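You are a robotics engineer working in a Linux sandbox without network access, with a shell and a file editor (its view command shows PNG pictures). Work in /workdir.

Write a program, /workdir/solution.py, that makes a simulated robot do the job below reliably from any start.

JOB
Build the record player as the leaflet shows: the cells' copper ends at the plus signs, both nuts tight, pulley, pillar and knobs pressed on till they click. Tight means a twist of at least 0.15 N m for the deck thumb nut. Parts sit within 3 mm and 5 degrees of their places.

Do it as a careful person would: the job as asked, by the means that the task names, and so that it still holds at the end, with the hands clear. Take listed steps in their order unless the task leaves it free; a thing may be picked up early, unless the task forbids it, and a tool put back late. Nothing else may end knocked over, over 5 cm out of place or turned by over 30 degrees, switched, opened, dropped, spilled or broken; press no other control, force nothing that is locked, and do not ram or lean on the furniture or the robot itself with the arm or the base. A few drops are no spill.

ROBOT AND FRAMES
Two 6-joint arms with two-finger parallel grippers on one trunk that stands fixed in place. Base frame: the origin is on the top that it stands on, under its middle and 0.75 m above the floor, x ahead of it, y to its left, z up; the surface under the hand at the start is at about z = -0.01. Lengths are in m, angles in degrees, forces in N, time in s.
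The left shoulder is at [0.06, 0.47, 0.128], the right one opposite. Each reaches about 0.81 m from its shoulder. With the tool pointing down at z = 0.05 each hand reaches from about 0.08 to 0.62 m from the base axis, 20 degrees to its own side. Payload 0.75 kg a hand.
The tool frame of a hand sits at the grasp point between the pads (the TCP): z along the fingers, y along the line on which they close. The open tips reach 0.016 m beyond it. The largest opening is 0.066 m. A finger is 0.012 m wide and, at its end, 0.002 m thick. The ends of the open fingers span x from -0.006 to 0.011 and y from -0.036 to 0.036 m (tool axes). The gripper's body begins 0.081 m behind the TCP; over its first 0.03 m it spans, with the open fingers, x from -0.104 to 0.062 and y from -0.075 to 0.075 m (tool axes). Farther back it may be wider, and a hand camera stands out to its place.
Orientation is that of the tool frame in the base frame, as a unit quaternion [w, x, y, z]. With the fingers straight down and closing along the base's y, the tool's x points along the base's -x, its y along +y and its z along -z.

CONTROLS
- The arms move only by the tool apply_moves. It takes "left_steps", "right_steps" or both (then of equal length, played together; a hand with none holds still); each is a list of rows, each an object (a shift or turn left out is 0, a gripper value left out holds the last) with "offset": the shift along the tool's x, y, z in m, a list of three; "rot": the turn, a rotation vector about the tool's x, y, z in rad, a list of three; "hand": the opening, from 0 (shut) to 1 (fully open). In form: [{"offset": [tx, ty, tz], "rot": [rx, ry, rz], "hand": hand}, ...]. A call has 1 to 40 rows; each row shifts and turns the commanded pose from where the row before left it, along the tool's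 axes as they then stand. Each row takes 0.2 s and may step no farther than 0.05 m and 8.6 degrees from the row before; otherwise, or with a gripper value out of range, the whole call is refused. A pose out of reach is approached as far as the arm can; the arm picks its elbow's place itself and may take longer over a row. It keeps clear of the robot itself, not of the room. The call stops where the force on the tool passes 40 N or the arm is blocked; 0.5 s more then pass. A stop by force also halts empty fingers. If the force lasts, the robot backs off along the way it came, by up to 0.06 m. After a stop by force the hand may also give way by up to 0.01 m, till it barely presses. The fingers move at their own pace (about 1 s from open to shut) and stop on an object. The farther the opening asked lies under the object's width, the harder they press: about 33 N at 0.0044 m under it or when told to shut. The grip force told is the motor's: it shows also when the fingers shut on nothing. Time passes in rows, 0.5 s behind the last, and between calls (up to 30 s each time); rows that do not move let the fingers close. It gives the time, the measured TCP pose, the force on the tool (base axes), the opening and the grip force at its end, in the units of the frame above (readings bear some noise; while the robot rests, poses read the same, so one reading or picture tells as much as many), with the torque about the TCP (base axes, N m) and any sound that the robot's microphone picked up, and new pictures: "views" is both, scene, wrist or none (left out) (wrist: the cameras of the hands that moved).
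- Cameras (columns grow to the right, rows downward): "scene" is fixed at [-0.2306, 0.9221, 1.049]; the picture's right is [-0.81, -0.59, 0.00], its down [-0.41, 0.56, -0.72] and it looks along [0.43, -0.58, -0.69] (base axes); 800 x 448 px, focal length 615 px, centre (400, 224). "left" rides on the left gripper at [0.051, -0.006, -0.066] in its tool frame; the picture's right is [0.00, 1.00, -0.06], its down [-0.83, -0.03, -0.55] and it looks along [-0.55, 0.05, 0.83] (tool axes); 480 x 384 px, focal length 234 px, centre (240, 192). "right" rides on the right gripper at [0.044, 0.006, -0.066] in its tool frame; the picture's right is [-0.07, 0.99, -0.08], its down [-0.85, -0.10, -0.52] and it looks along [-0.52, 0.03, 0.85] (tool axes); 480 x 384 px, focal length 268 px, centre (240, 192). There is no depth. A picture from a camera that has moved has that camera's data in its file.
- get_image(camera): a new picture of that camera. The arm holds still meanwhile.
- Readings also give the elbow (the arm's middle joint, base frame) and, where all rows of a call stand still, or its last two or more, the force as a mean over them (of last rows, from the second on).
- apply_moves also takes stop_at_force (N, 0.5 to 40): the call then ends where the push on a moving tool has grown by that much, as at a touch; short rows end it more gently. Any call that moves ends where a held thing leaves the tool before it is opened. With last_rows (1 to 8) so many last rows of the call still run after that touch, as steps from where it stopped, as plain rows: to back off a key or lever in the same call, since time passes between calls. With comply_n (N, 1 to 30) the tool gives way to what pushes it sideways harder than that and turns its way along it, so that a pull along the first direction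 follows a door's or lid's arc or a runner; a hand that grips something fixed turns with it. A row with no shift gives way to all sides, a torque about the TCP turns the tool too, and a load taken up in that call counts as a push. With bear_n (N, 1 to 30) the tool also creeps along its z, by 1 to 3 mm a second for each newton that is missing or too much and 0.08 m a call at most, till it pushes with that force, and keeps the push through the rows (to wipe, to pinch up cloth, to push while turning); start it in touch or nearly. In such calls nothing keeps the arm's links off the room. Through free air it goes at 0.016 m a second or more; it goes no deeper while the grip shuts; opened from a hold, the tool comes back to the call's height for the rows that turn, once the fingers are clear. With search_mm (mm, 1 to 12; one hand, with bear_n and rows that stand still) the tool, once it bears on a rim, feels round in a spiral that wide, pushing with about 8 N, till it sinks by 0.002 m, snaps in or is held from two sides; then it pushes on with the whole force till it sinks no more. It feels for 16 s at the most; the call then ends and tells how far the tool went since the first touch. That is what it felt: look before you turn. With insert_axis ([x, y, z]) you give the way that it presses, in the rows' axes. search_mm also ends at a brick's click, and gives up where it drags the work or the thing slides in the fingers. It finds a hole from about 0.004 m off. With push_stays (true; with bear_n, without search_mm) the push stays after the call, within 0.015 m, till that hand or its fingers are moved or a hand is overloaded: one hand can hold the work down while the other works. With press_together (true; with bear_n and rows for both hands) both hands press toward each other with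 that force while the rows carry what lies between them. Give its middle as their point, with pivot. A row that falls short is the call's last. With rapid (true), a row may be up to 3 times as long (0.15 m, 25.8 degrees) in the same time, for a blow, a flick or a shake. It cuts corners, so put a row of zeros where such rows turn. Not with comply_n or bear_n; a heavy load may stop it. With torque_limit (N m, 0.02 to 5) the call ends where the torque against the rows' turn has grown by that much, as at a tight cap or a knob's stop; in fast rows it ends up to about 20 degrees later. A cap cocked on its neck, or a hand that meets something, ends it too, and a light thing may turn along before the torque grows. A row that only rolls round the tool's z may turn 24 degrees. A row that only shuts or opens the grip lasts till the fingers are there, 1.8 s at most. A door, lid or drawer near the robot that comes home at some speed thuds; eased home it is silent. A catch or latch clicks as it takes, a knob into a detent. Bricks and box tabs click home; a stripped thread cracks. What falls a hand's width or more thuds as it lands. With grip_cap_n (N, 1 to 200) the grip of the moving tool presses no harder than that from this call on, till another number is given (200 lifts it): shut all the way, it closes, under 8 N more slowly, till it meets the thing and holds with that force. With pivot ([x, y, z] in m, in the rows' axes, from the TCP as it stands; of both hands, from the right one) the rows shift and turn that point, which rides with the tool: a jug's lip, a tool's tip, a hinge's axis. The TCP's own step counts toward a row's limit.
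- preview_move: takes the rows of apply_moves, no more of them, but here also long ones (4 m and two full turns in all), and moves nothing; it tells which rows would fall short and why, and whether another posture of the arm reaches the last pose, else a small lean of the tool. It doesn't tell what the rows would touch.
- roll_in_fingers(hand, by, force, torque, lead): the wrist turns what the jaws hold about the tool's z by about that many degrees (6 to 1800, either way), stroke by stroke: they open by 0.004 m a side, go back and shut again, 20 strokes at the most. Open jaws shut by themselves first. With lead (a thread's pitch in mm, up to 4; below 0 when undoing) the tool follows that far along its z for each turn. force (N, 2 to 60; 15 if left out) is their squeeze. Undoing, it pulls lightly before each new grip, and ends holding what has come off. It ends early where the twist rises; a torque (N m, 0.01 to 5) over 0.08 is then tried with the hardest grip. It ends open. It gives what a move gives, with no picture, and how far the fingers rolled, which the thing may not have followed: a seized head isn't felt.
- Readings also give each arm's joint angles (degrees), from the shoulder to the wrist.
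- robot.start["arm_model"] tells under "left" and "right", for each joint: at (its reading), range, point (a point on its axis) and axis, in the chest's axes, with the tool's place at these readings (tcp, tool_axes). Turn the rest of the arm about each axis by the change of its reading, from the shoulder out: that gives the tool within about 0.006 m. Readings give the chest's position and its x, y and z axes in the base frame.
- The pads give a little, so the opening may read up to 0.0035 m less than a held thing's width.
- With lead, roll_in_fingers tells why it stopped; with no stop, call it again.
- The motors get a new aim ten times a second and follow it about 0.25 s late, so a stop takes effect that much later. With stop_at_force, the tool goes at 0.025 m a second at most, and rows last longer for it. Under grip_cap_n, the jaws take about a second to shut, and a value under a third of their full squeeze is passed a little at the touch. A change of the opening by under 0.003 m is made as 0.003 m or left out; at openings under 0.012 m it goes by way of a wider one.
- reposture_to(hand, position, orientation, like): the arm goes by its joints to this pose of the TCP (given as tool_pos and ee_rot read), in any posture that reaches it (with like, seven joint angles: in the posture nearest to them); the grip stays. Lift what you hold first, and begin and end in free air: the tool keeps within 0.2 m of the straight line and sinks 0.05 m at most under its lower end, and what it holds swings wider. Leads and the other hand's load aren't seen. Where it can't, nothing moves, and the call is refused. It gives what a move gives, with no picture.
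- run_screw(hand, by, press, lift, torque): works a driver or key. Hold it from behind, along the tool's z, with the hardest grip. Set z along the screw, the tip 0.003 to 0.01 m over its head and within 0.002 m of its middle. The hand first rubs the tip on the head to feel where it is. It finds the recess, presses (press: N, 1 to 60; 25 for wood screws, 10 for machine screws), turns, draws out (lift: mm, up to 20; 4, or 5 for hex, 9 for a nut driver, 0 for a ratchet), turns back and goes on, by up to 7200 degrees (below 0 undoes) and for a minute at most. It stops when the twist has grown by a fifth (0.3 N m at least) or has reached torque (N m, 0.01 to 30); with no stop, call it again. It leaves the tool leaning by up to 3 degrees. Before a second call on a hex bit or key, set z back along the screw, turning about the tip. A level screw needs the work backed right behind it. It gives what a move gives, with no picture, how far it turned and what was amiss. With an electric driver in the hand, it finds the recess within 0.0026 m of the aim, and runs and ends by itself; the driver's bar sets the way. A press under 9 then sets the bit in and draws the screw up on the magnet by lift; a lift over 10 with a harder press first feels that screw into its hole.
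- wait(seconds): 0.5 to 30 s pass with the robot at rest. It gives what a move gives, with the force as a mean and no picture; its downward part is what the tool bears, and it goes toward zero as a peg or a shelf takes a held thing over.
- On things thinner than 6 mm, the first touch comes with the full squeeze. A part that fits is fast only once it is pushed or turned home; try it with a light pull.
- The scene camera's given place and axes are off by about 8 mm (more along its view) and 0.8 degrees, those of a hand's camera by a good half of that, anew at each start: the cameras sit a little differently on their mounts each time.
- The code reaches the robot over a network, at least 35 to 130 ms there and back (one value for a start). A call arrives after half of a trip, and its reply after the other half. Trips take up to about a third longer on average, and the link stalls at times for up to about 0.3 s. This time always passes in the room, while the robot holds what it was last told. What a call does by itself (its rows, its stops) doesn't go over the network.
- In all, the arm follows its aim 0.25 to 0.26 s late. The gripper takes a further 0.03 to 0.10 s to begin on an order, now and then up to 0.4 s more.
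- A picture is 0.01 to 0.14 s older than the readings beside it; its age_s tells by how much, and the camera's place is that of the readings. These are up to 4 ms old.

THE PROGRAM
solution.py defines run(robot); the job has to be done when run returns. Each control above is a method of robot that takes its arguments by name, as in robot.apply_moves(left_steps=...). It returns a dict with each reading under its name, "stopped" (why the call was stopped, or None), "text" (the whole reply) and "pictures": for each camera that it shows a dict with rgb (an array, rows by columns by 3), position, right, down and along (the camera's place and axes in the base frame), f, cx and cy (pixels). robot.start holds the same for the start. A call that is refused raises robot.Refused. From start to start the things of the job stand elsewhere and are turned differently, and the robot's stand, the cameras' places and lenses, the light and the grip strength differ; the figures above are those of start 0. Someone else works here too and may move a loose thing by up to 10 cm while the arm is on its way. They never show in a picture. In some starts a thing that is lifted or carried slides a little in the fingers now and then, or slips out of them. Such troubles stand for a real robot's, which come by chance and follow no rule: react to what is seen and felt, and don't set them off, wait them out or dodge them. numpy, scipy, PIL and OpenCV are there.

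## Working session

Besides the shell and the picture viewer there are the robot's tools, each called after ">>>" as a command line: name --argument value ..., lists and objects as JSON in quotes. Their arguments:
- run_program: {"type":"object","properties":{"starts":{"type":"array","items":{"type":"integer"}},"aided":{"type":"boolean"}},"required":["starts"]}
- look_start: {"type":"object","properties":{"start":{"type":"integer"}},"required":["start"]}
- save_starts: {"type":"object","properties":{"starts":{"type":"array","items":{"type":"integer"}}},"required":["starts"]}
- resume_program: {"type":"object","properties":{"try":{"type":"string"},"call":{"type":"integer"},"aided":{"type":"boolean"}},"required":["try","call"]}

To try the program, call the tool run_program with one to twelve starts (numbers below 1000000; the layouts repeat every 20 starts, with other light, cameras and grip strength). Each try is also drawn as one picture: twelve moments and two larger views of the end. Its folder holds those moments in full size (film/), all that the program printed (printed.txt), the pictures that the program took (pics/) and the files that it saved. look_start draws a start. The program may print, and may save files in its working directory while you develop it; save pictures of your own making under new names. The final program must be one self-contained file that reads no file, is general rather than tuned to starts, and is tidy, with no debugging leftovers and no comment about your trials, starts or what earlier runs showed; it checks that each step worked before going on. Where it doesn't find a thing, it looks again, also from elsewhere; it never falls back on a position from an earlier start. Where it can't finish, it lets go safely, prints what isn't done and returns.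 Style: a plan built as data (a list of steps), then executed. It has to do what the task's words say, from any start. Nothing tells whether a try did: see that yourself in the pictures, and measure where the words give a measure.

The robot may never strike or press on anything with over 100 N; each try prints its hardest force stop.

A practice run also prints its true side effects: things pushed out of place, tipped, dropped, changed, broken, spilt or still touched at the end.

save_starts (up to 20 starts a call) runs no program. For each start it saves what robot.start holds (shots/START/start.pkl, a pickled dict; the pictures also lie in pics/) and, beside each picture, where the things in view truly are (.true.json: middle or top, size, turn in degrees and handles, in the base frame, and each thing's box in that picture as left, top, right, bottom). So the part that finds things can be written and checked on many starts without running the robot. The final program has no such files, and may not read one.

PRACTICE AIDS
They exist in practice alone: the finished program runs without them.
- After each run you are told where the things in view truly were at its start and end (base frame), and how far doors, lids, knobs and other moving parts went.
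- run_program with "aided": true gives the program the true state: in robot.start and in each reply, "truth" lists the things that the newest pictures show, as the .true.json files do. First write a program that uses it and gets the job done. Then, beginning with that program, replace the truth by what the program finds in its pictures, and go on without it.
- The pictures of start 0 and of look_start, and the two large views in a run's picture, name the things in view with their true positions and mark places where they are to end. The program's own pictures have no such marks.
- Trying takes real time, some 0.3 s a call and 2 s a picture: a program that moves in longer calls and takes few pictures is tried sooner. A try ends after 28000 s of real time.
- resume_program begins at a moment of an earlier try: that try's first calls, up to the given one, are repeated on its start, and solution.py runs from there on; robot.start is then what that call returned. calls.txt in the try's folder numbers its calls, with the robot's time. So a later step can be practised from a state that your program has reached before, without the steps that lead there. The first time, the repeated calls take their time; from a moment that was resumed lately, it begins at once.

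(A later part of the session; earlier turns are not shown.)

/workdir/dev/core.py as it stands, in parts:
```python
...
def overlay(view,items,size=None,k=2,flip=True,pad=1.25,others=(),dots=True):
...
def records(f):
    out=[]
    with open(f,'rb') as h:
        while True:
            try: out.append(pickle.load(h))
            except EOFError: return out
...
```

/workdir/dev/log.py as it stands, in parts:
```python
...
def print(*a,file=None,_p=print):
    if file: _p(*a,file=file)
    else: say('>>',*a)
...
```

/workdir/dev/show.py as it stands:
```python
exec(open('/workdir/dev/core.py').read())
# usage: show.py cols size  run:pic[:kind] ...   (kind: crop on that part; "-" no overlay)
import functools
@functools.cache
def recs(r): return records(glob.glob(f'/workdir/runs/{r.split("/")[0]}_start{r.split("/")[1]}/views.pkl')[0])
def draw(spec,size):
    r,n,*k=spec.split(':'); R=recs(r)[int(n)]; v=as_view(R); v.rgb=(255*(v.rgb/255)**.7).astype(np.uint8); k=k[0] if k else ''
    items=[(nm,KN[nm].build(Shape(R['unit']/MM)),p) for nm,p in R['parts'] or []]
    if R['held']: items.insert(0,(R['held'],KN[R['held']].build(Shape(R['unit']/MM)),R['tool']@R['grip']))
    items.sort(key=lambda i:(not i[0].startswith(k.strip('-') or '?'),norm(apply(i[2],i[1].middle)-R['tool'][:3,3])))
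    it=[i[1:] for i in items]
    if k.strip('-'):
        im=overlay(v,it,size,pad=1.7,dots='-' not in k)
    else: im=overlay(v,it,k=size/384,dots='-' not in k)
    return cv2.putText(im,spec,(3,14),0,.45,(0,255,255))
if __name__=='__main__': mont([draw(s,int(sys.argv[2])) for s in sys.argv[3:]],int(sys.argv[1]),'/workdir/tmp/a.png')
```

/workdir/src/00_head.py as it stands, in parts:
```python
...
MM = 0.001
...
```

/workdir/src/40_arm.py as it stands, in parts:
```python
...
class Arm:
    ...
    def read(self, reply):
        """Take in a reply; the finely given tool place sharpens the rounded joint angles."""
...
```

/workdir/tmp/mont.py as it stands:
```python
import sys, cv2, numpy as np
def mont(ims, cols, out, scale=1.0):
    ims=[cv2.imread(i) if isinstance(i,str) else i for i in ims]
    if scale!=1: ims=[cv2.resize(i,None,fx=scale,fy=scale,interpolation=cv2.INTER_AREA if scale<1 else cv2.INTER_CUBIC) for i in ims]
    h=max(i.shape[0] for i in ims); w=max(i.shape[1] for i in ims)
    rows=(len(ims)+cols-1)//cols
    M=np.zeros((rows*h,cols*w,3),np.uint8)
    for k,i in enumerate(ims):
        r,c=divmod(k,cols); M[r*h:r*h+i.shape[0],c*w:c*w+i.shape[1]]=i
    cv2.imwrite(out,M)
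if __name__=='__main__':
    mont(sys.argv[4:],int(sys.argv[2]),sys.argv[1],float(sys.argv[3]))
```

View /workdir/tmp/a.png

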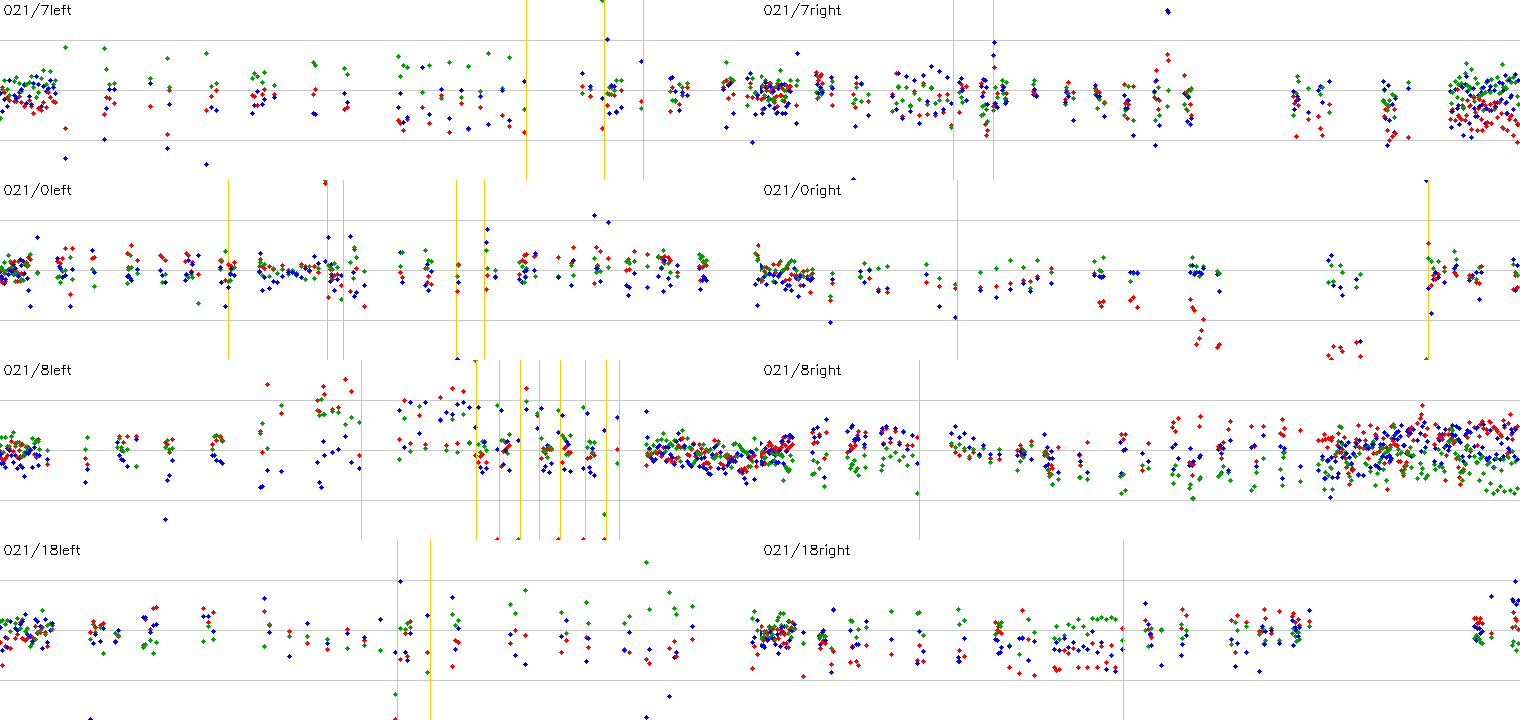

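```bash
cd /workdir && sed -n 95,213p src/55_find.py
```

```text
    points = GRID + (ground + min(kind.mark[3], 13) * MM)[..., None] * EZ
    total, weight = 0.0, 3.0
    for view in views:
        pixels = view.project(points)
        shown = lookup(view.free, pixels)
        sure = palette.sureness(view, pixels, paint) * shown
        worth = shown * np.maximum(1 / norm(points - view.pose[:3, 3]) ** 2 - 4, 0)
        total += worth * (cv2.GaussianBlur(sure, (0, 0), 0.55 * size) - cv2.GaussianBlur(sure, (0, 0), 1.4 * size))
        weight += worth
    score = total / weight
    if kind.rim:
        score += 0.4 * circles(views, ground + kind.rim[1] * scale * MM, kind.rim[0] * scale * MM)
    return [points[cell] for cell in peaks(score * allowed - 0.02, 1.2 * kind.mark[3] * MM, count)]


def likeness(shape, views, palette, where, shifts=np.zeros((1, 3)), others=()):
    """For each shift of the pose, how well the edges and how well the colours agree with the views (0 to 1)."""
    edges, edge_count, colours, colour_count = np.zeros(len(shifts)), 5.0, np.zeros(len(shifts)), 2.0
    middle = apply(where, shape.middle)
    for view in views:
        moves = np.float32(view.project(middle + shifts) - view.project(middle))[:, None]
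        _, points, normals, weight = visible_outline(view, shape, where, others)
        found = lookup(view.edge_field(), np.float32(view.project(apply(where, points))) + moves)
        edges, edge_count = edges + (found * (normals @ (1, -1j)) ** 2).real @ weight, edge_count + weight.sum()
        eye = apply(inverse(where), view.pose[:3, 3])
        facing = dot(unit(eye - shape.skin[:, :3]), shape.skin[:, 3:6])
        index = unhidden(view, shape, where, shape.skin[:, :3], (facing > 0.3) & (shape.skin[:, 6] != STEEL), others)
        pixels = np.float32(view.project(apply(where, shape.skin[index, :3]))) + moves
        colours += palette.sureness(view, pixels, shape.skin[index, 6].astype(int)) @ facing[index]
        colour_count += facing[index].sum()
    return edges / edge_count, colours / colour_count


def stances(kind):
    """The rotations to try for a loose part, and for each whether it lies flat."""
    for tilt in kind.tilts:
        count = 1 + int(17 * abs(np.sin(tilt * DEG))) if kind.is_round else 7 + int(norm(kind.mark[:2]))
        for rotation in about(2, np.arange(count) * 2 * np.pi / count) @ about(1, tilt * DEG):
            yield rotation, tilt % 90 == 0


def resting(shape, rotation, place):
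    """The pose at which a shape so turned has its origin over the place and its lowest point level with it."""
    return pose(place - (shape.edges[:, :3] @ rotation[2]).min() * EZ, rotation)


def recognise(kind, shape, views, palette, place, floors, others=(), expected=()):
    """The best score and pose of a part whose mark is near this place; a part seen before has expected poses."""
    span = int(np.clip(kind.mark[3] / 3, 4, 12))
    steps = np.arange(-span, span + 1) * 1.8 * MM
    guesses = {True: [], False: []}
    for rotation, flat in stances(kind):
        lifts = np.unique(floors) if flat else np.arange(min(floors), max(floors) + 2 * MM, 3 * MM)
        shifts = np.array(list(itertools.product(steps, steps, lifts - lifts[0])))
        where = resting(shape, rotation, np.r_[(place - rotation @ kind.mark[:3] * shape.unit)[:2], lifts[0]])
        edges, colours = likeness(shape, views[:4], palette, where, shifts, others)
        score = edges + 0.4 * colours
        guesses[flat].append((score.max(), shifted(where, shifts[score.argmax()])))
    found = []
    for options, count, shift, spin, worth in ((guesses[True], 3, (3, 3, 1), (0.3, 0.3, 6), 1.0),
                                               (guesses[True] + guesses[False], 3, 3, 8, 0.85)):
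        for where in [*expected, *(guess[1] for guess in sorted(options, key=lambda guess: -guess[0])[:count])]:
            trust = trusting(where, np.multiply(shift, MM), np.radians(spin))
            fit = fit_shape(shape, views, where, trust, (4, 3, 2.5, 2, 1.5), others, 0.6 * MM)
            found.append((worth * rating(kind, shape, views, palette, fit, others, bool(expected)), fit.pose))
    return max(found, key=lambda option: option[0])


def spill(kind, shape, view, palette, where):
    """How much of the part's colour shows just outside its outline."""
    hull = cv2.convexHull(view.project(apply(where, shape.edges[:, :3])).astype(np.float32))[:, 0]
    out = about(2, np.arange(24) * np.pi / 12)[:, :2, 0]
    margin = 1 + 1.2 * MM * view.focal / norm(where[:3, 3] - view.pose[:3, 3])
    return palette.sureness(view, hull[(hull @ out.T).argmax(0)] + margin * out, list(PAINTS).index(kind.paint)).mean()


def rating(kind, shape, views, palette, fit, others, seen_before):
    colours = likeness(shape, views, palette, fit.pose, others=others)[1][0]
    beyond = np.mean([spill(kind, shape, view, palette, fit.pose) for view in views])
    return fit.support * np.sqrt(max(colours - (0.4 if kind.paint == "dark" else 1) * beyond,
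                                     0.45 * colours * seen_before))


def upside_down(shape, where):
    return where @ turned(np.eye(4), about(0, np.pi), shape.middle * EZ)


def bore_at_foot(shape, views, where):
    """The pose of a knob, turned over if its bore shows as a dark spot on the other end."""
    def brightness(view, centre, radius):
        points = centre + radius * about(2, SPINS[::3])[:, :, 0]
        return sample(view.rgb, view.project(apply(where, points))[None]).mean(-1) + 3

    evidence = 0.0
    for view, (centre, sign) in itertools.product(views, ((0 * EZ, 1), (2 * shape.middle * EZ, -1))):
        facing = sign * unit(apply(where, centre) - view.pose[:3, 3]) @ where[:3, 2]
        darker = np.median(brightness(view, centre, 6 * MM)) / np.percentile(brightness(view, centre, 1.3 * MM), 30)
        evidence += sign * max(facing - 0.2, 0) * np.clip(4 * np.log(darker) - 1, -1, 2)
    return where if evidence >= 0 else upside_down(shape, where)


STEEL = list(PAINTS).index("steel")


@dataclass(eq=False)
class Thing:
    kind: Kind
    shape: Shape
    pose: np.ndarray

    @property
    def middle(self):
        return apply(self.pose, self.shape.middle)

    def distance(self, points):
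        return self.shape.distance(apply(inverse(self.pose), points))

    def hides(self, points, eye):
        return self.shape.hides(apply(inverse(self.pose), points), apply(inverse(self.pose), eye))
```

```bash
cd /workdir && for s in 0 5 8 10 13 18 19; do echo "== $s"; sed -n '/STEP 13/,/STEP 14/p' runs/021_start$s/out.txt | grep -v "^    [sf]" | head -$([ $s = 13 ] && echo 40 || echo 36) | awk '/^      c/{printf "%s; ", substr($0,9); next}{print}' | cut -c1-600 | head -14; done
```

```text
== 0
STEP 13 tone arm on the pillar and in its rest call 951 t 1667.2 real 2392
  measure tone arm  0.46 moved [0.0 -0.3 0.0] tilt 90 pic 187
  picked left lean 21 off [0.9 0.1 0.6] w 5.3/5.8 33N
  put down at [-6.5 210.0 -5.9] tilt 25
    grip moved [-2.0 -0.0 -6.7] [-0.0 6.0 0.1] pic 189
  measure tone arm  0.45 moved [4.2 4.1 -7.8] tilt 0 pic 191
>> tone arm on the pillar and in its rest: the tone arm is not where it was; looking again
  measure deck  0.54 moved [0.2 -0.0 -0.0] tilt 0 pic 194
  measure tone arm  0.48 moved [0.1 -0.4 -0.2] tilt 0 pic 196
  picked left lean 37 off [0.8 0.0 -0.3] w 16.3/17.4 33N
    grip moved [-0.2 0.2 -0.1] [-0.2 0.4 0.6] pic 198
    grip moved [0.2 0.1 -0.0] [0.1 -0.0 0.1] pic 199
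[1.2 1.0 1.1] 0 5; [-0.4 0.5 2.1] 0 -1; [-0.7 0.0 -1.6] 0 -0; [-0.7 0.1 -6.1] 0 -1;   IN pecks 1 at [-0.7 0.1 -6.1] lean 38
[-0.2 -0.6 -7.2] 0 0; [-0.3 -0.4 -7.3] 0 -1; [-0.8 -0.2 -13.6] +7 -0; [-0.8 -0.1 -13.7] 4 3; [-0.8 -0.1 -13.8] +3 2; [-0.8 -0.2 -13.8] +4 1;   bore 7.0  went 7.7 left 3.9 F 1
== 5
STEP 13 tone arm on the pillar and in its rest call 1246 t 1895.8 real 3112
  measure tone arm  0.62 moved [-0.2 0.8 -0.1] tilt 0 pic 170
  picked right lean 4 off [1.9 -0.1 0.7] w 16.1/17.4 32N
    grip moved [-0.1 -0.1 0.0] [-0.1 -0.1 0.2] pic 172
    grip moved [0.1 0.1 0.1] [0.1 -0.1 -0.0] pic 173
[-0.9 -0.6 2.3] 0 2; [-0.0 -0.2 -1.8] 0 1; [-0.1 0.3 -2.9] 0 2; [-0.4 0.5 -3.3] 0 3; [-0.1 -0.1 -6.8] +3 -0;   IN pecks 1 at [-0.1 -0.1 -6.8] lean 5
[0.0 0.3 -9.2] 0 2; [0.1 -0.0 -10.8] 0 3; [-0.1 0.2 -12.0] 0 2; [0.0 0.1 -13.4] 0 0; [0.0 0.1 -14.2] 0 1; [0.1 0.1 -14.2] 0 3; [0.3 0.2 -14.3] +3 4; [0.5 0.3 -14.3] +3 4; [0.5 0.7 -14.1] +2 7; [0.5 0.6 -14.2] +2 9;   bore 7.0  went 7.4 left 3.4 F 9
[0.5 0.2 -14.1] 0 0;   measure tone arm  0.62 moved [-0.3 -0.3 0.1] tilt 0 pic 175
  rise -0.2
  truth tone arm [108.8 14.6 75.6] tilt 0 yaw -85.0 case [0.434, -0.027] -84.0
>> Done: tone arm on the pillar and in its rest
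STEP 14 counterweight on the tone arm call 1283 t 1954.9 real 3200
== 8
STEP 13 tone arm on the pillar and in its rest call 920 t 1563.0 real 2635
  measure tone arm  0.51 moved [-0.5 0.3 0.2] tilt 0 pic 193
  picked right lean 13 off [0.7 -0.0 0.2] w 5.7/5.9 33N
    grip moved [-1.0 0.1 0.2] [0.1 0.3 -0.1] pic 195
    grip moved [-0.0 0.0 0.1] [0.0 0.1 -0.1] pic 196
[-0.3 -0.0 1.9] 0 1; [-0.3 -0.2 -2.4] 0 2; [0.0 -0.1 -4.2] 0 3; [0.0 0.1 -5.9] 0 2;   IN pecks 1 at [0.0 0.1 -5.9] lean 12
[0.1 0.0 -6.9] 0 8; [0.1 0.1 -6.9] 0 6; [0.0 0.2 -7.0] +2 8;   bore 7.0  went 1.1 left 10.8 F 8
[-0.1 0.3 -7.0] 0 6;   measure tone arm  0.31 moved [2.5 3.2 -10.9] tilt 7 pic 198
>> tone arm on the pillar and in its rest: the tone arm is not where it was; looking again
  measure deck  0.55 moved [0.1 0.3 0.1] tilt 0 pic 201
  measure tone arm FAILED 0.26 moved [0.0 0.0 0.0] tilt 7 pic 203
  find_again tone arm False moved [0.0 0.0 0.0] pic 207
  find_again tone arm False moved [0.0 0.0 0.0] pic 243
>> tone arm on the pillar and in its rest: the tone arm is lost; looking again
== 10
STEP 13 tone arm on the pillar and in its rest call 1046 t 1657.9 real 2820
  measure tone arm  0.51 moved [0.5 0.5 0.0] tilt 0 pic 173
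  picked right lean 4 off [0.9 -0.0 0.3] w 16.6/17.7 29N
    grip moved [0.2 -0.2 -0.1] [-0.2 -0.2 0.2] pic 175
    grip moved [-0.0 0.0 0.0] [-0.0 -0.0 0.0] pic 176
[-0.0 0.2 2.0] 0 -0; [-0.5 -0.6 -0.2] 0 2; [0.3 0.2 -2.0] 0 1; [-0.0 -0.4 -4.8] 0 -3;   IN pecks 1 at [-0.0 -0.4 -4.8] lean 5
[-0.3 -0.4 -8.8] 0 -0; [-0.3 -0.1 -13.4] 0 -1; [0.1 0.3 -13.9] 0 5; [0.1 0.3 -14.0] +2 8;   bore 7.0  went 9.2 left 3.8 F 8
[0.2 -0.1 -13.9] 0 2;   measure tone arm  0.56 moved [-0.4 0.6 -0.5] tilt 0 pic 178
  rise -0.8
  truth tone arm [107.6 16.6 76.4] tilt 0 yaw -87.0 case [0.427, 0.002] -88.0
>> Done: tone arm on the pillar and in its rest
STEP 14 counterweight on the tone arm call 1076 t 1706.8 real 2897
== 13
STEP 13 tone arm on the pillar and in its rest call 923 t 1573.8 real 2430
  measure tone arm  0.64 moved [-10.0 -88.7 4.1] tilt 0 pic 194
>> tone arm on the pillar and in its rest: the tone arm is not where it was; looking again
  measure deck  0.67 moved [0.2 -0.1 0.0] tilt 0 pic 197
  measure tone arm  0.30 moved [8.1 85.8 0.4] tilt 0 pic 199
>> tone arm on the pillar and in its rest: the tone arm is not where it was; looking again
  measure deck  0.58 moved [-0.2 -0.1 -0.2] tilt 0 pic 202
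  measure tone arm  0.45 moved [1.2 0.5 -0.1] tilt 0 pic 204
>> tone arm on the pillar and in its rest: the tone arm is not where it was; looking again
  measure deck  0.58 moved [-0.2 0.1 -0.1] tilt 0 pic 207
  measure tone arm  0.47 moved [1.2 -0.4 -0.6] tilt 0 pic 209
>> tone arm on the pillar and in its rest: the tone arm is not where it was; looking again
  measure deck  0.57 moved [-0.1 -0.2 0.1] tilt 0 pic 212
  measure tone arm  0.44 moved [-0.4 0.4 0.1] tilt 0 pic 214
== 18
STEP 13 tone arm on the pillar and in its rest call 892 t 1588.3 real 2342
  measure tone arm  0.67 moved [0.6 0.9 -0.5] tilt 0 pic 177
  picked left lean 8 off [0.8 0.0 1.0] w 16.6/17.7 33N
    grip moved [0.0 -0.1 0.0] [-0.1 -0.0 0.3] pic 179
    grip moved [0.1 0.0 -0.1] [-0.0 -0.1 0.1] pic 180
[1.2 -0.4 3.1] 0 2; [1.1 -0.1 1.1] 0 2; [-0.0 0.1 -4.3] 0 1; [0.8 -0.3 -5.2] 0 -1;   IN pecks 1 at [0.8 -0.3 -5.2] lean 9
[0.8 -0.5 -6.1] 0 1; [0.8 -0.5 -6.5] 0 2; [0.7 -0.1 -13.1] +4 2; [0.5 -0.5 -13.8] 1 4; [0.6 -0.6 -13.9] +3 8;   bore 7.0  went 8.7 left 4.0 F 8
[0.6 -0.4 -13.7] 0 1;   measure tone arm  0.58 moved [0.5 0.1 1.1] tilt 1 pic 182
  rise -0.1
  truth tone arm [107.5 14.9 76.1] tilt 0 yaw 107.0 case [0.452, -0.014] 107.0
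>> Done: tone arm on the pillar and in its rest
STEP 14 counterweight on the tone arm call 928 t 1647.5 real 2417
== 19
STEP 13 tone arm on the pillar and in its rest call 1089 t 1809.4 real 2890
  measure tone arm  0.43 moved [0.2 -0.1 -0.1] tilt 0 pic 193
  picked right lean 11 off [0.1 -0.0 -0.8] w 5.7/5.9 33N
    grip moved [-0.4 -0.5 -0.2] [-0.4 -0.2 0.2] pic 195
    grip moved [0.2 -0.1 -0.0] [-0.1 -0.1 -0.3] pic 196
[0.0 -0.1 2.6] 0 -1; [-0.2 -0.3 -2.2] 0 2; [0.0 -0.6 -5.1] 0 2;   IN pecks 1 at [0.0 -0.6 -5.1] lean 12
[-0.2 -0.3 -8.4] 0 0; [-0.3 -0.1 -11.7] 0 1; [-0.1 -0.1 -13.1] 0 6; [0.0 -0.1 -13.1] 0 6; [0.2 0.2 -13.2] +3 8;   bore 7.0  went 8.1 left 4.6 F 8
[0.1 0.1 -13.2] 0 6;   measure tone arm  0.60 moved [-0.0 -0.4 0.3] tilt 1 pic 198
  rise -0.2
  truth tone arm [107.7 14.8 76.0] tilt 0 yaw -86.0 case [0.417, 0.033] -86.0
>> Done: tone arm on the pillar and in its rest
STEP 14 counterweight on the tone arm call 1122 t 1880.2 real 2986
```

```bash
cd /workdir && python3 - <<'E'
import re
s=open('dev/show.py').read()
s=s.replace("    it=[i[1:] for i in items]\n","    it=[i[1:] for i in items]\n    if k.endswith('+'): return cv2.putText(overlay(v,[i[1:] for i in items if i[0].startswith(k[:-1])][:1],k=size/384),spec,(3,14),0,.45,(0,255,255))\n    if k.strip('-'): it=it[:1]\n").replace("k.strip('-') or '?'","k.strip('-+') or '?'")
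open('dev/show.py','w').write(s)
E
python3 dev/show.py 4 320 021/8:196:tone+ 021/8:197:tone+ 021/8:198:tone+ 021/8:199:tone+ 021/13:193:tone+ 021/13:194:tone+ 021/13:204:tone+ 021/13:205:tone+ 021/0:192:tone+ 021/7:171:tone+ 021/7:172:tone+ 021/7:173:tone+
```

```text
(no output)
```

View /workdir/tmp/a.png

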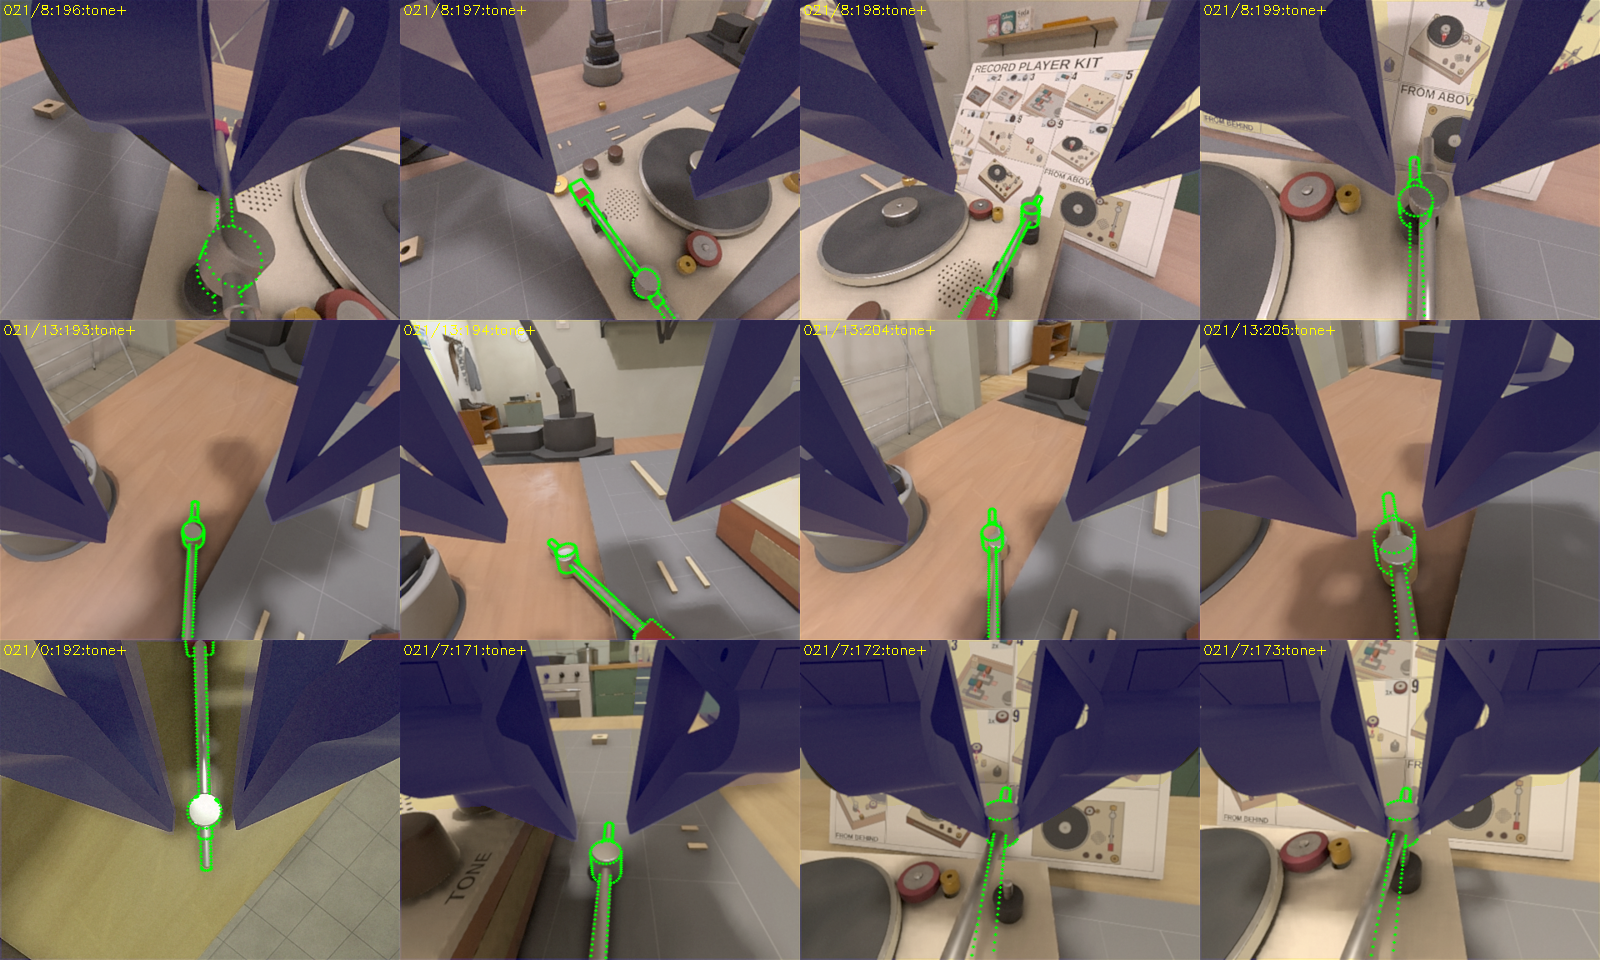

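```bash
cd /workdir && python3 dev/show.py 4 390 021/13:195:tone 021/13:194:tone 021/0:192:tone 021/0:192:tone- 021/8:197:tone- 021/8:198:tone- 021/8:196:tone- 021/19:196:tone; python3 - <<'E'
exec(open('/workdir/dev/core.py').read())
R=records('runs/021_start13/views.pkl')
for i in (192,194,195,199,204):
    r=R[i]; print(i,[(t['centre'],t['tilt'],t['yaw']) for t in r['truth'] if t['name']=='tone arm'],[(p[:3,3]/MM,p[:3,1]) for n,p in r['parts'] if n=='tone arm'])
E
```

```text
192 [([0.148, 0.032, 0.014], 7, 41.0)] [(array([119.18,  63.79,   3.24]), array([-0.64,  0.76, -0.09]))]
194 [([0.148, 0.032, 0.014], 7, 41.0)] [(array([119.18,  63.79,   3.24]), array([-0.64,  0.76, -0.09]))]
195 [([0.148, 0.032, 0.014], 7, 41.0)] [(array([105.1 , -80.71,  10.67]), array([-0.73, -0.68,  0.  ]))]
199 [([0.148, 0.032, 0.014], 7, 41.0)] [(array([105.1 , -80.71,  10.67]), array([-0.73, -0.68,  0.  ]))]
204 [([0.148, 0.032, 0.014], 7, 41.0)] [(array([114.7 ,  59.7 ,  11.02]), array([-0.69,  0.72, -0.  ]))]
```

View /workdir/tmp/a.png

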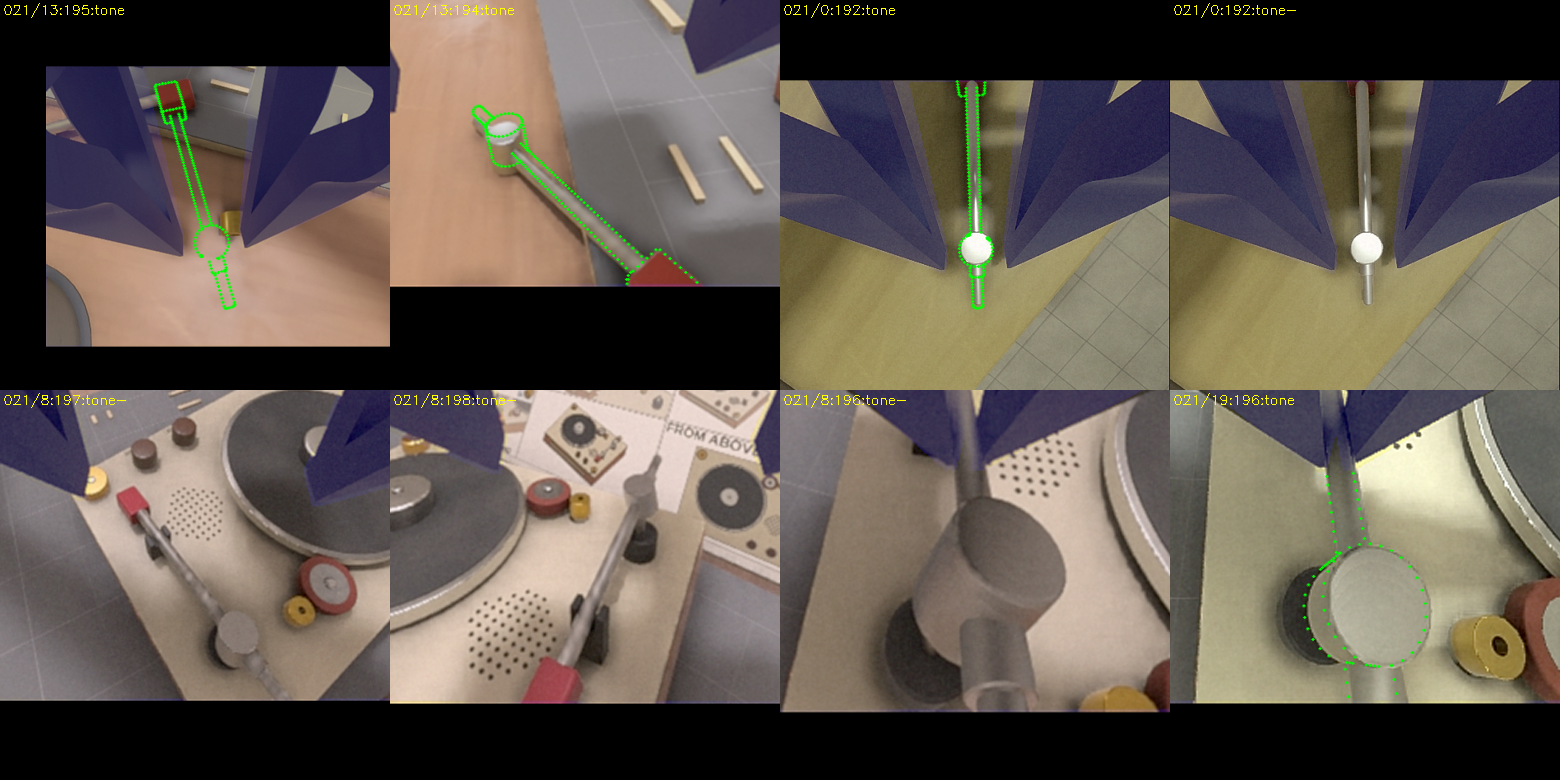

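```bash
cd /workdir && cat > dev/lg.sh <<'E'
#!/bin/bash
# lg.sh run/start step [maxlines] [width]
r=${1%/*}; s=${1#*/}
sed -n "/^STEP $2 /,/^STEP $(($2+1)) /p" /workdir/runs/${r}_start$s/out.txt | awk '/^      [cn]/{printf "%s; ", substr($0,9); next}{print}' | head -${3:-40} | cut -c1-${4:-700}
E
chmod +x dev/lg.sh; dev/lg.sh 015x 2>/dev/null; dev/lg.sh 021/15 6 26; dev/lg.sh 021/17 8 50 900; grep -h "    follow" runs/021_*/out.txt | awk '{print int($5*10)/10}' | sort | uniq -c | tr '\n' ' '
```

```text
STEP 6 second nut tight call 386 t 725.6 real 901
  measure nut  0.71 moved [0.5 0.2 -0.1] tilt 0 pic 95
    follow [0.3 0.5 0.2] 0.69 pic 96
  picked right lean 0 off [-0.4 -0.0 -0.7] w 23.0/24.3 29N
  put down at [294.1 -27.0 6.5] tilt 0
    grip moved [0.1 -0.0 -0.0] [0.1 -0.4 0.0] pic 97
  measure nut  0.70 moved [-0.2 -0.3 -0.3] tilt 0 pic 99
    follow [0.2 0.3 -0.1] 0.72 pic 100
  picked left lean 7 off [-3.1 -0.0 -1.8] w 23.0/24.3 28N
    grip moved [-0.9 0.1 0.1] [-0.0 0.4 0.0] pic 101
    sight deck 0.67 [1.2 -0.2 -0.5]
    grip moved [-0.0 0.0 0.1] [-0.0 0.5 0.0] pic 102
    sight deck 0.59 [-1.1 0.2 -0.3]
[-0.8 2.7 -0.1] 0 -1; [2.2 0.3 4.8] 0 -2; [0.2 1.0 0.4] 0 -2; [0.5 -0.6 3.9] 0 -2; [0.3 -0.4 -0.4] 0 1; [0.6 -0.1 -4.8] 0 2;   IN pecks 1 at [0.6 -0.1 -4.8] lean 8
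[0.4 -0.3 -5.7] 0 10; [0.6 -0.5 -5.6] 0 3; [0.8 -0.7 -5.6] +3 4; [0.8 -0.7 -5.7] +3 7;   bore 7.0  went 1.0 left 10.1 F 7
[0.8 -0.7 -5.9] 0 2;     sight deck 0.74 [-0.0 0.5 0.6]
  measure nut  0.77 moved [0.5 0.1 -0.4] tilt 0 pic 104
  rise 5.1
  truth nut [121.3 -83.3 56.5] tilt 0 yaw -157.0 case [0.433, -0.01] -90.0
  truth nut [-120.3 82.2 62.7] tilt 0 yaw 78.0 case [0.433, -0.01] -90.0
>> second nut tight: the nut is not where it was; looking again
  measure deck  0.70 moved [-0.0 0.3 -0.3] tilt 0 pic 107
    sight deck 0.85 [0.2 0.1 0.2]
  measure nut  0.76 moved [0.0 -0.1 0.3] tilt 0 pic 109
  rise 5.4
  truth nut [121.3 -83.3 56.5] tilt 0 yaw -157.0 case [0.433, -0.01] -90.0
STEP 8 pulley pressed on call 600 t 1075.2 real 1579
  measure pulley  0.77 moved [-0.1 0.1 0.1] tilt 0 pic 127
    follow [0.0 0.1 0.1] 0.86 pic 128
  picked right lean 14 off [0.3 0.0 -0.3] w 12.0/13.7 33N
    grip moved [0.4 -0.3 -0.0] [-0.2 0.2 0.1] pic 129
    sight deck 0.70 [0.0 0.2 1.1]
    sight motor 0.56 [-0.5 -0.3 -0.0]
    grip moved [0.0 -0.1 -0.1] [-0.1 0.1 0.0] pic 130
    sight deck 0.68 [-0.6 -0.7 -0.3]
    sight motor 0.66 [0.2 0.3 0.0]
[0.3 -0.3 1.0] 0 0; [0.1 -0.2 -1.1] 0 1; [-0.7 -0.6 -7.3] 0 0;   IN pecks 1 at [-0.7 -0.6 -7.3] lean 15
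[0.3 0.5 -7.7] 0 5; [-0.0 0.2 -7.9] +7 9; [-0.3 -0.2 -7.9] +7 16; [-1.0 -0.8 -13.3] +7 15;   bore 30.0  went 6.0 left -0.5 F 15
[-0.8 -0.7 -13.3] 0 6;     sight deck 0.72 [0.9 0.6 -0.5]
  measure pulley  0.83 moved [1.3 1.1 5.5] tilt 0 pic 132
  rise 1.5
  truth pulley [62.5 65.3 62.2] tilt 0 yaw -54.0 case [0.416, -0.015] -83.0
    follow [-0.1 0.0 -0.0] 0.77 pic 133
[0.4 -0.7 -0.6] 0 2; [1.1 -1.7 -1.2] +7 8; [1.0 -2.0 -1.3] +7 18; [0.6 -2.0 -1.7] +7 20; [0.3 -2.1 -1.7] +7 21; [0.4 -2.1 -1.7] +7 27; [0.3 -2.2 -1.7] +7 30; [0.2 -2.4 -1.7] +5 32; [0.2 -2.6 -1.7] +4 34; [0.2 -2.6 -1.8] +2 36;    TEXT stops so far: 1, the hardest at 44 N
   TEXT stopped in row 3 (right hand): the force on the tool passed its limit at 44 N (the readings are from after the stop)
  bore 37.0  went 0.9 left 7.0 F -0
    sight deck 0.71 [-0.0 0.1 -0.4]
  measure pulley  0.81 moved [0.4 0.1 -0.8] tilt 0 pic 135
  rise 1.2
  truth pulley [62.5 65.3 62.2] tilt 0 yaw -49.0 case [0.416, -0.015] -83.0
    follow [-0.3 0.2 0.1] 0.71 pic 136
[0.5 0.5 0.1] 0 5; [-0.8 -0.8 -0.8] +7 9; [-1.1 -0.8 -0.7] 4 4; [-1.4 -1.5 -1.3] +7 7; [-1.7 -2.3 -1.6] +7 11; [-2.2 -2.8 -1.5] +7 11; [-2.6 -2.8 -1.5] +7 15; [-2.6 -2.9 -1.6] +7 21; [-2.6 -2.8 -1.7] +7 25; [-3.0 -2.8 -2.0] +7 35; [-3.3 -2.9 -1.8] +2 32; [-3.4 -3.2 -1.6] +4 31;   bore 37.0  went 1.6 left 6.7 F 31
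    sight deck 0.70 [-0.1 0.3 0.5]
  measure pulley  0.82 moved [0.3 0.4 0.3] tilt 0 pic 138
  rise 1.0
  truth pulley [61.5 65.4 62.2] tilt 0 yaw -51.0 case [0.416, -0.015] -83.0
    follow [-0.1 0.0 0.0] 0.74 pic 139
[-0.1 -0.1 -0.1] 0 3; [-0.4 -1.2 -0.5] +7 3; [-1.4 -2.0 -0.4] +7 4; [-1.0 -1.7 -0.6] +7 13; [-1.3 -1.8 -0.6] +7 16; [-1.6 -2.1 -0.7] +7 18; [-1.7 -2.2 -0.6] +7 20; [-1.9 -2.2 -0.7] +7 24; [-2.2 -2.3 -0.8] +7 31;   bore 37.0  went 0.8 left 6.5 F 31
    sight deck 0.70 [0.0 -0.1 -0.2]
  measure pulley  0.85 moved [-0.2 -0.5 0.2] tilt 0 pic 141
  rise 1.4
  truth pulley [62.4 64.3 62.2] tilt 0 yaw -53.0 case [0.416, -0.015] -83.0
    follow [0.1 0.1 0.0] 0.67 pic 142
[-0.1 0.1 -0.1] 0 10; [-0.2 -0.5 -0.3] +7 9; [-0.5 -0.7 -0.9] +7 17; [-0.7 -0.8 -0.9] +7 22; [-0.8 -0.9 -0.8] +7 21; [-1.0 -1.1 -1.0] +7 29; [-1.2 -1.4 -0.9] +6 29; [-1.2 -1.5 -0.9] +6 34; [-1.3 -1.7 -0.9] +3 36; [-1.5 -1.9 -0.9] +2 34; [-1.6 -1.9 -1.0] +2 38;   bore 37.0  went 1.0 left 6.2 F 38
    sight deck 0.72 [-0.0 -0.2 0.1]
  measure pulley  0.85 moved [-0.1 -0.1 -0.6] tilt 0 pic 144
  rise 0.8
  truth pulley [61.3 64.4 62.2] tilt 0 yaw -52.0 case [0.416, -0.015] -83.0
    follow [-0.5 0.1 0.1] 0.74 pic 145
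[-0.2 0.4 0.0] 0 3; [-0.5 -0.3 -0.8] +7 13; [-0.4 -0.6 -1.0] +7 14; [-0.7 -0.6 -1.0] +7 17; [-0.9 -0.8 -1.0] +7 21; [-1.1 -0.8 -1.0] +7 27; [-1.3 -1.0 -0.9] +7 27; [-1.2 -1.1 -0.9] +7 32; [-1.3 -1.3 -0.9] +4 37;    TEXT stops so far: 2, the hardest at 44 N
   TEXT stopped in row 3 (right hand): the force on the tool passed its limit at 40 N (the readings are from after the stop)
  bore 37.0  went 0.6 left 6.6 F 1
    sight deck 0.71 [0.2 0.1 -0.1]
  measure pulley  0.83 moved [0.3 0.1 0.5] tilt 0 pic 147
  rise 1.5
  truth pulley [61.3 64.4 62.2] tilt 0 yaw -53.0 case [0.416, -0.015] -83.0
      3 0.3       9 0.4      76 0.5     196 0.6      82 0.7      47 0.8       4 0.9 
```

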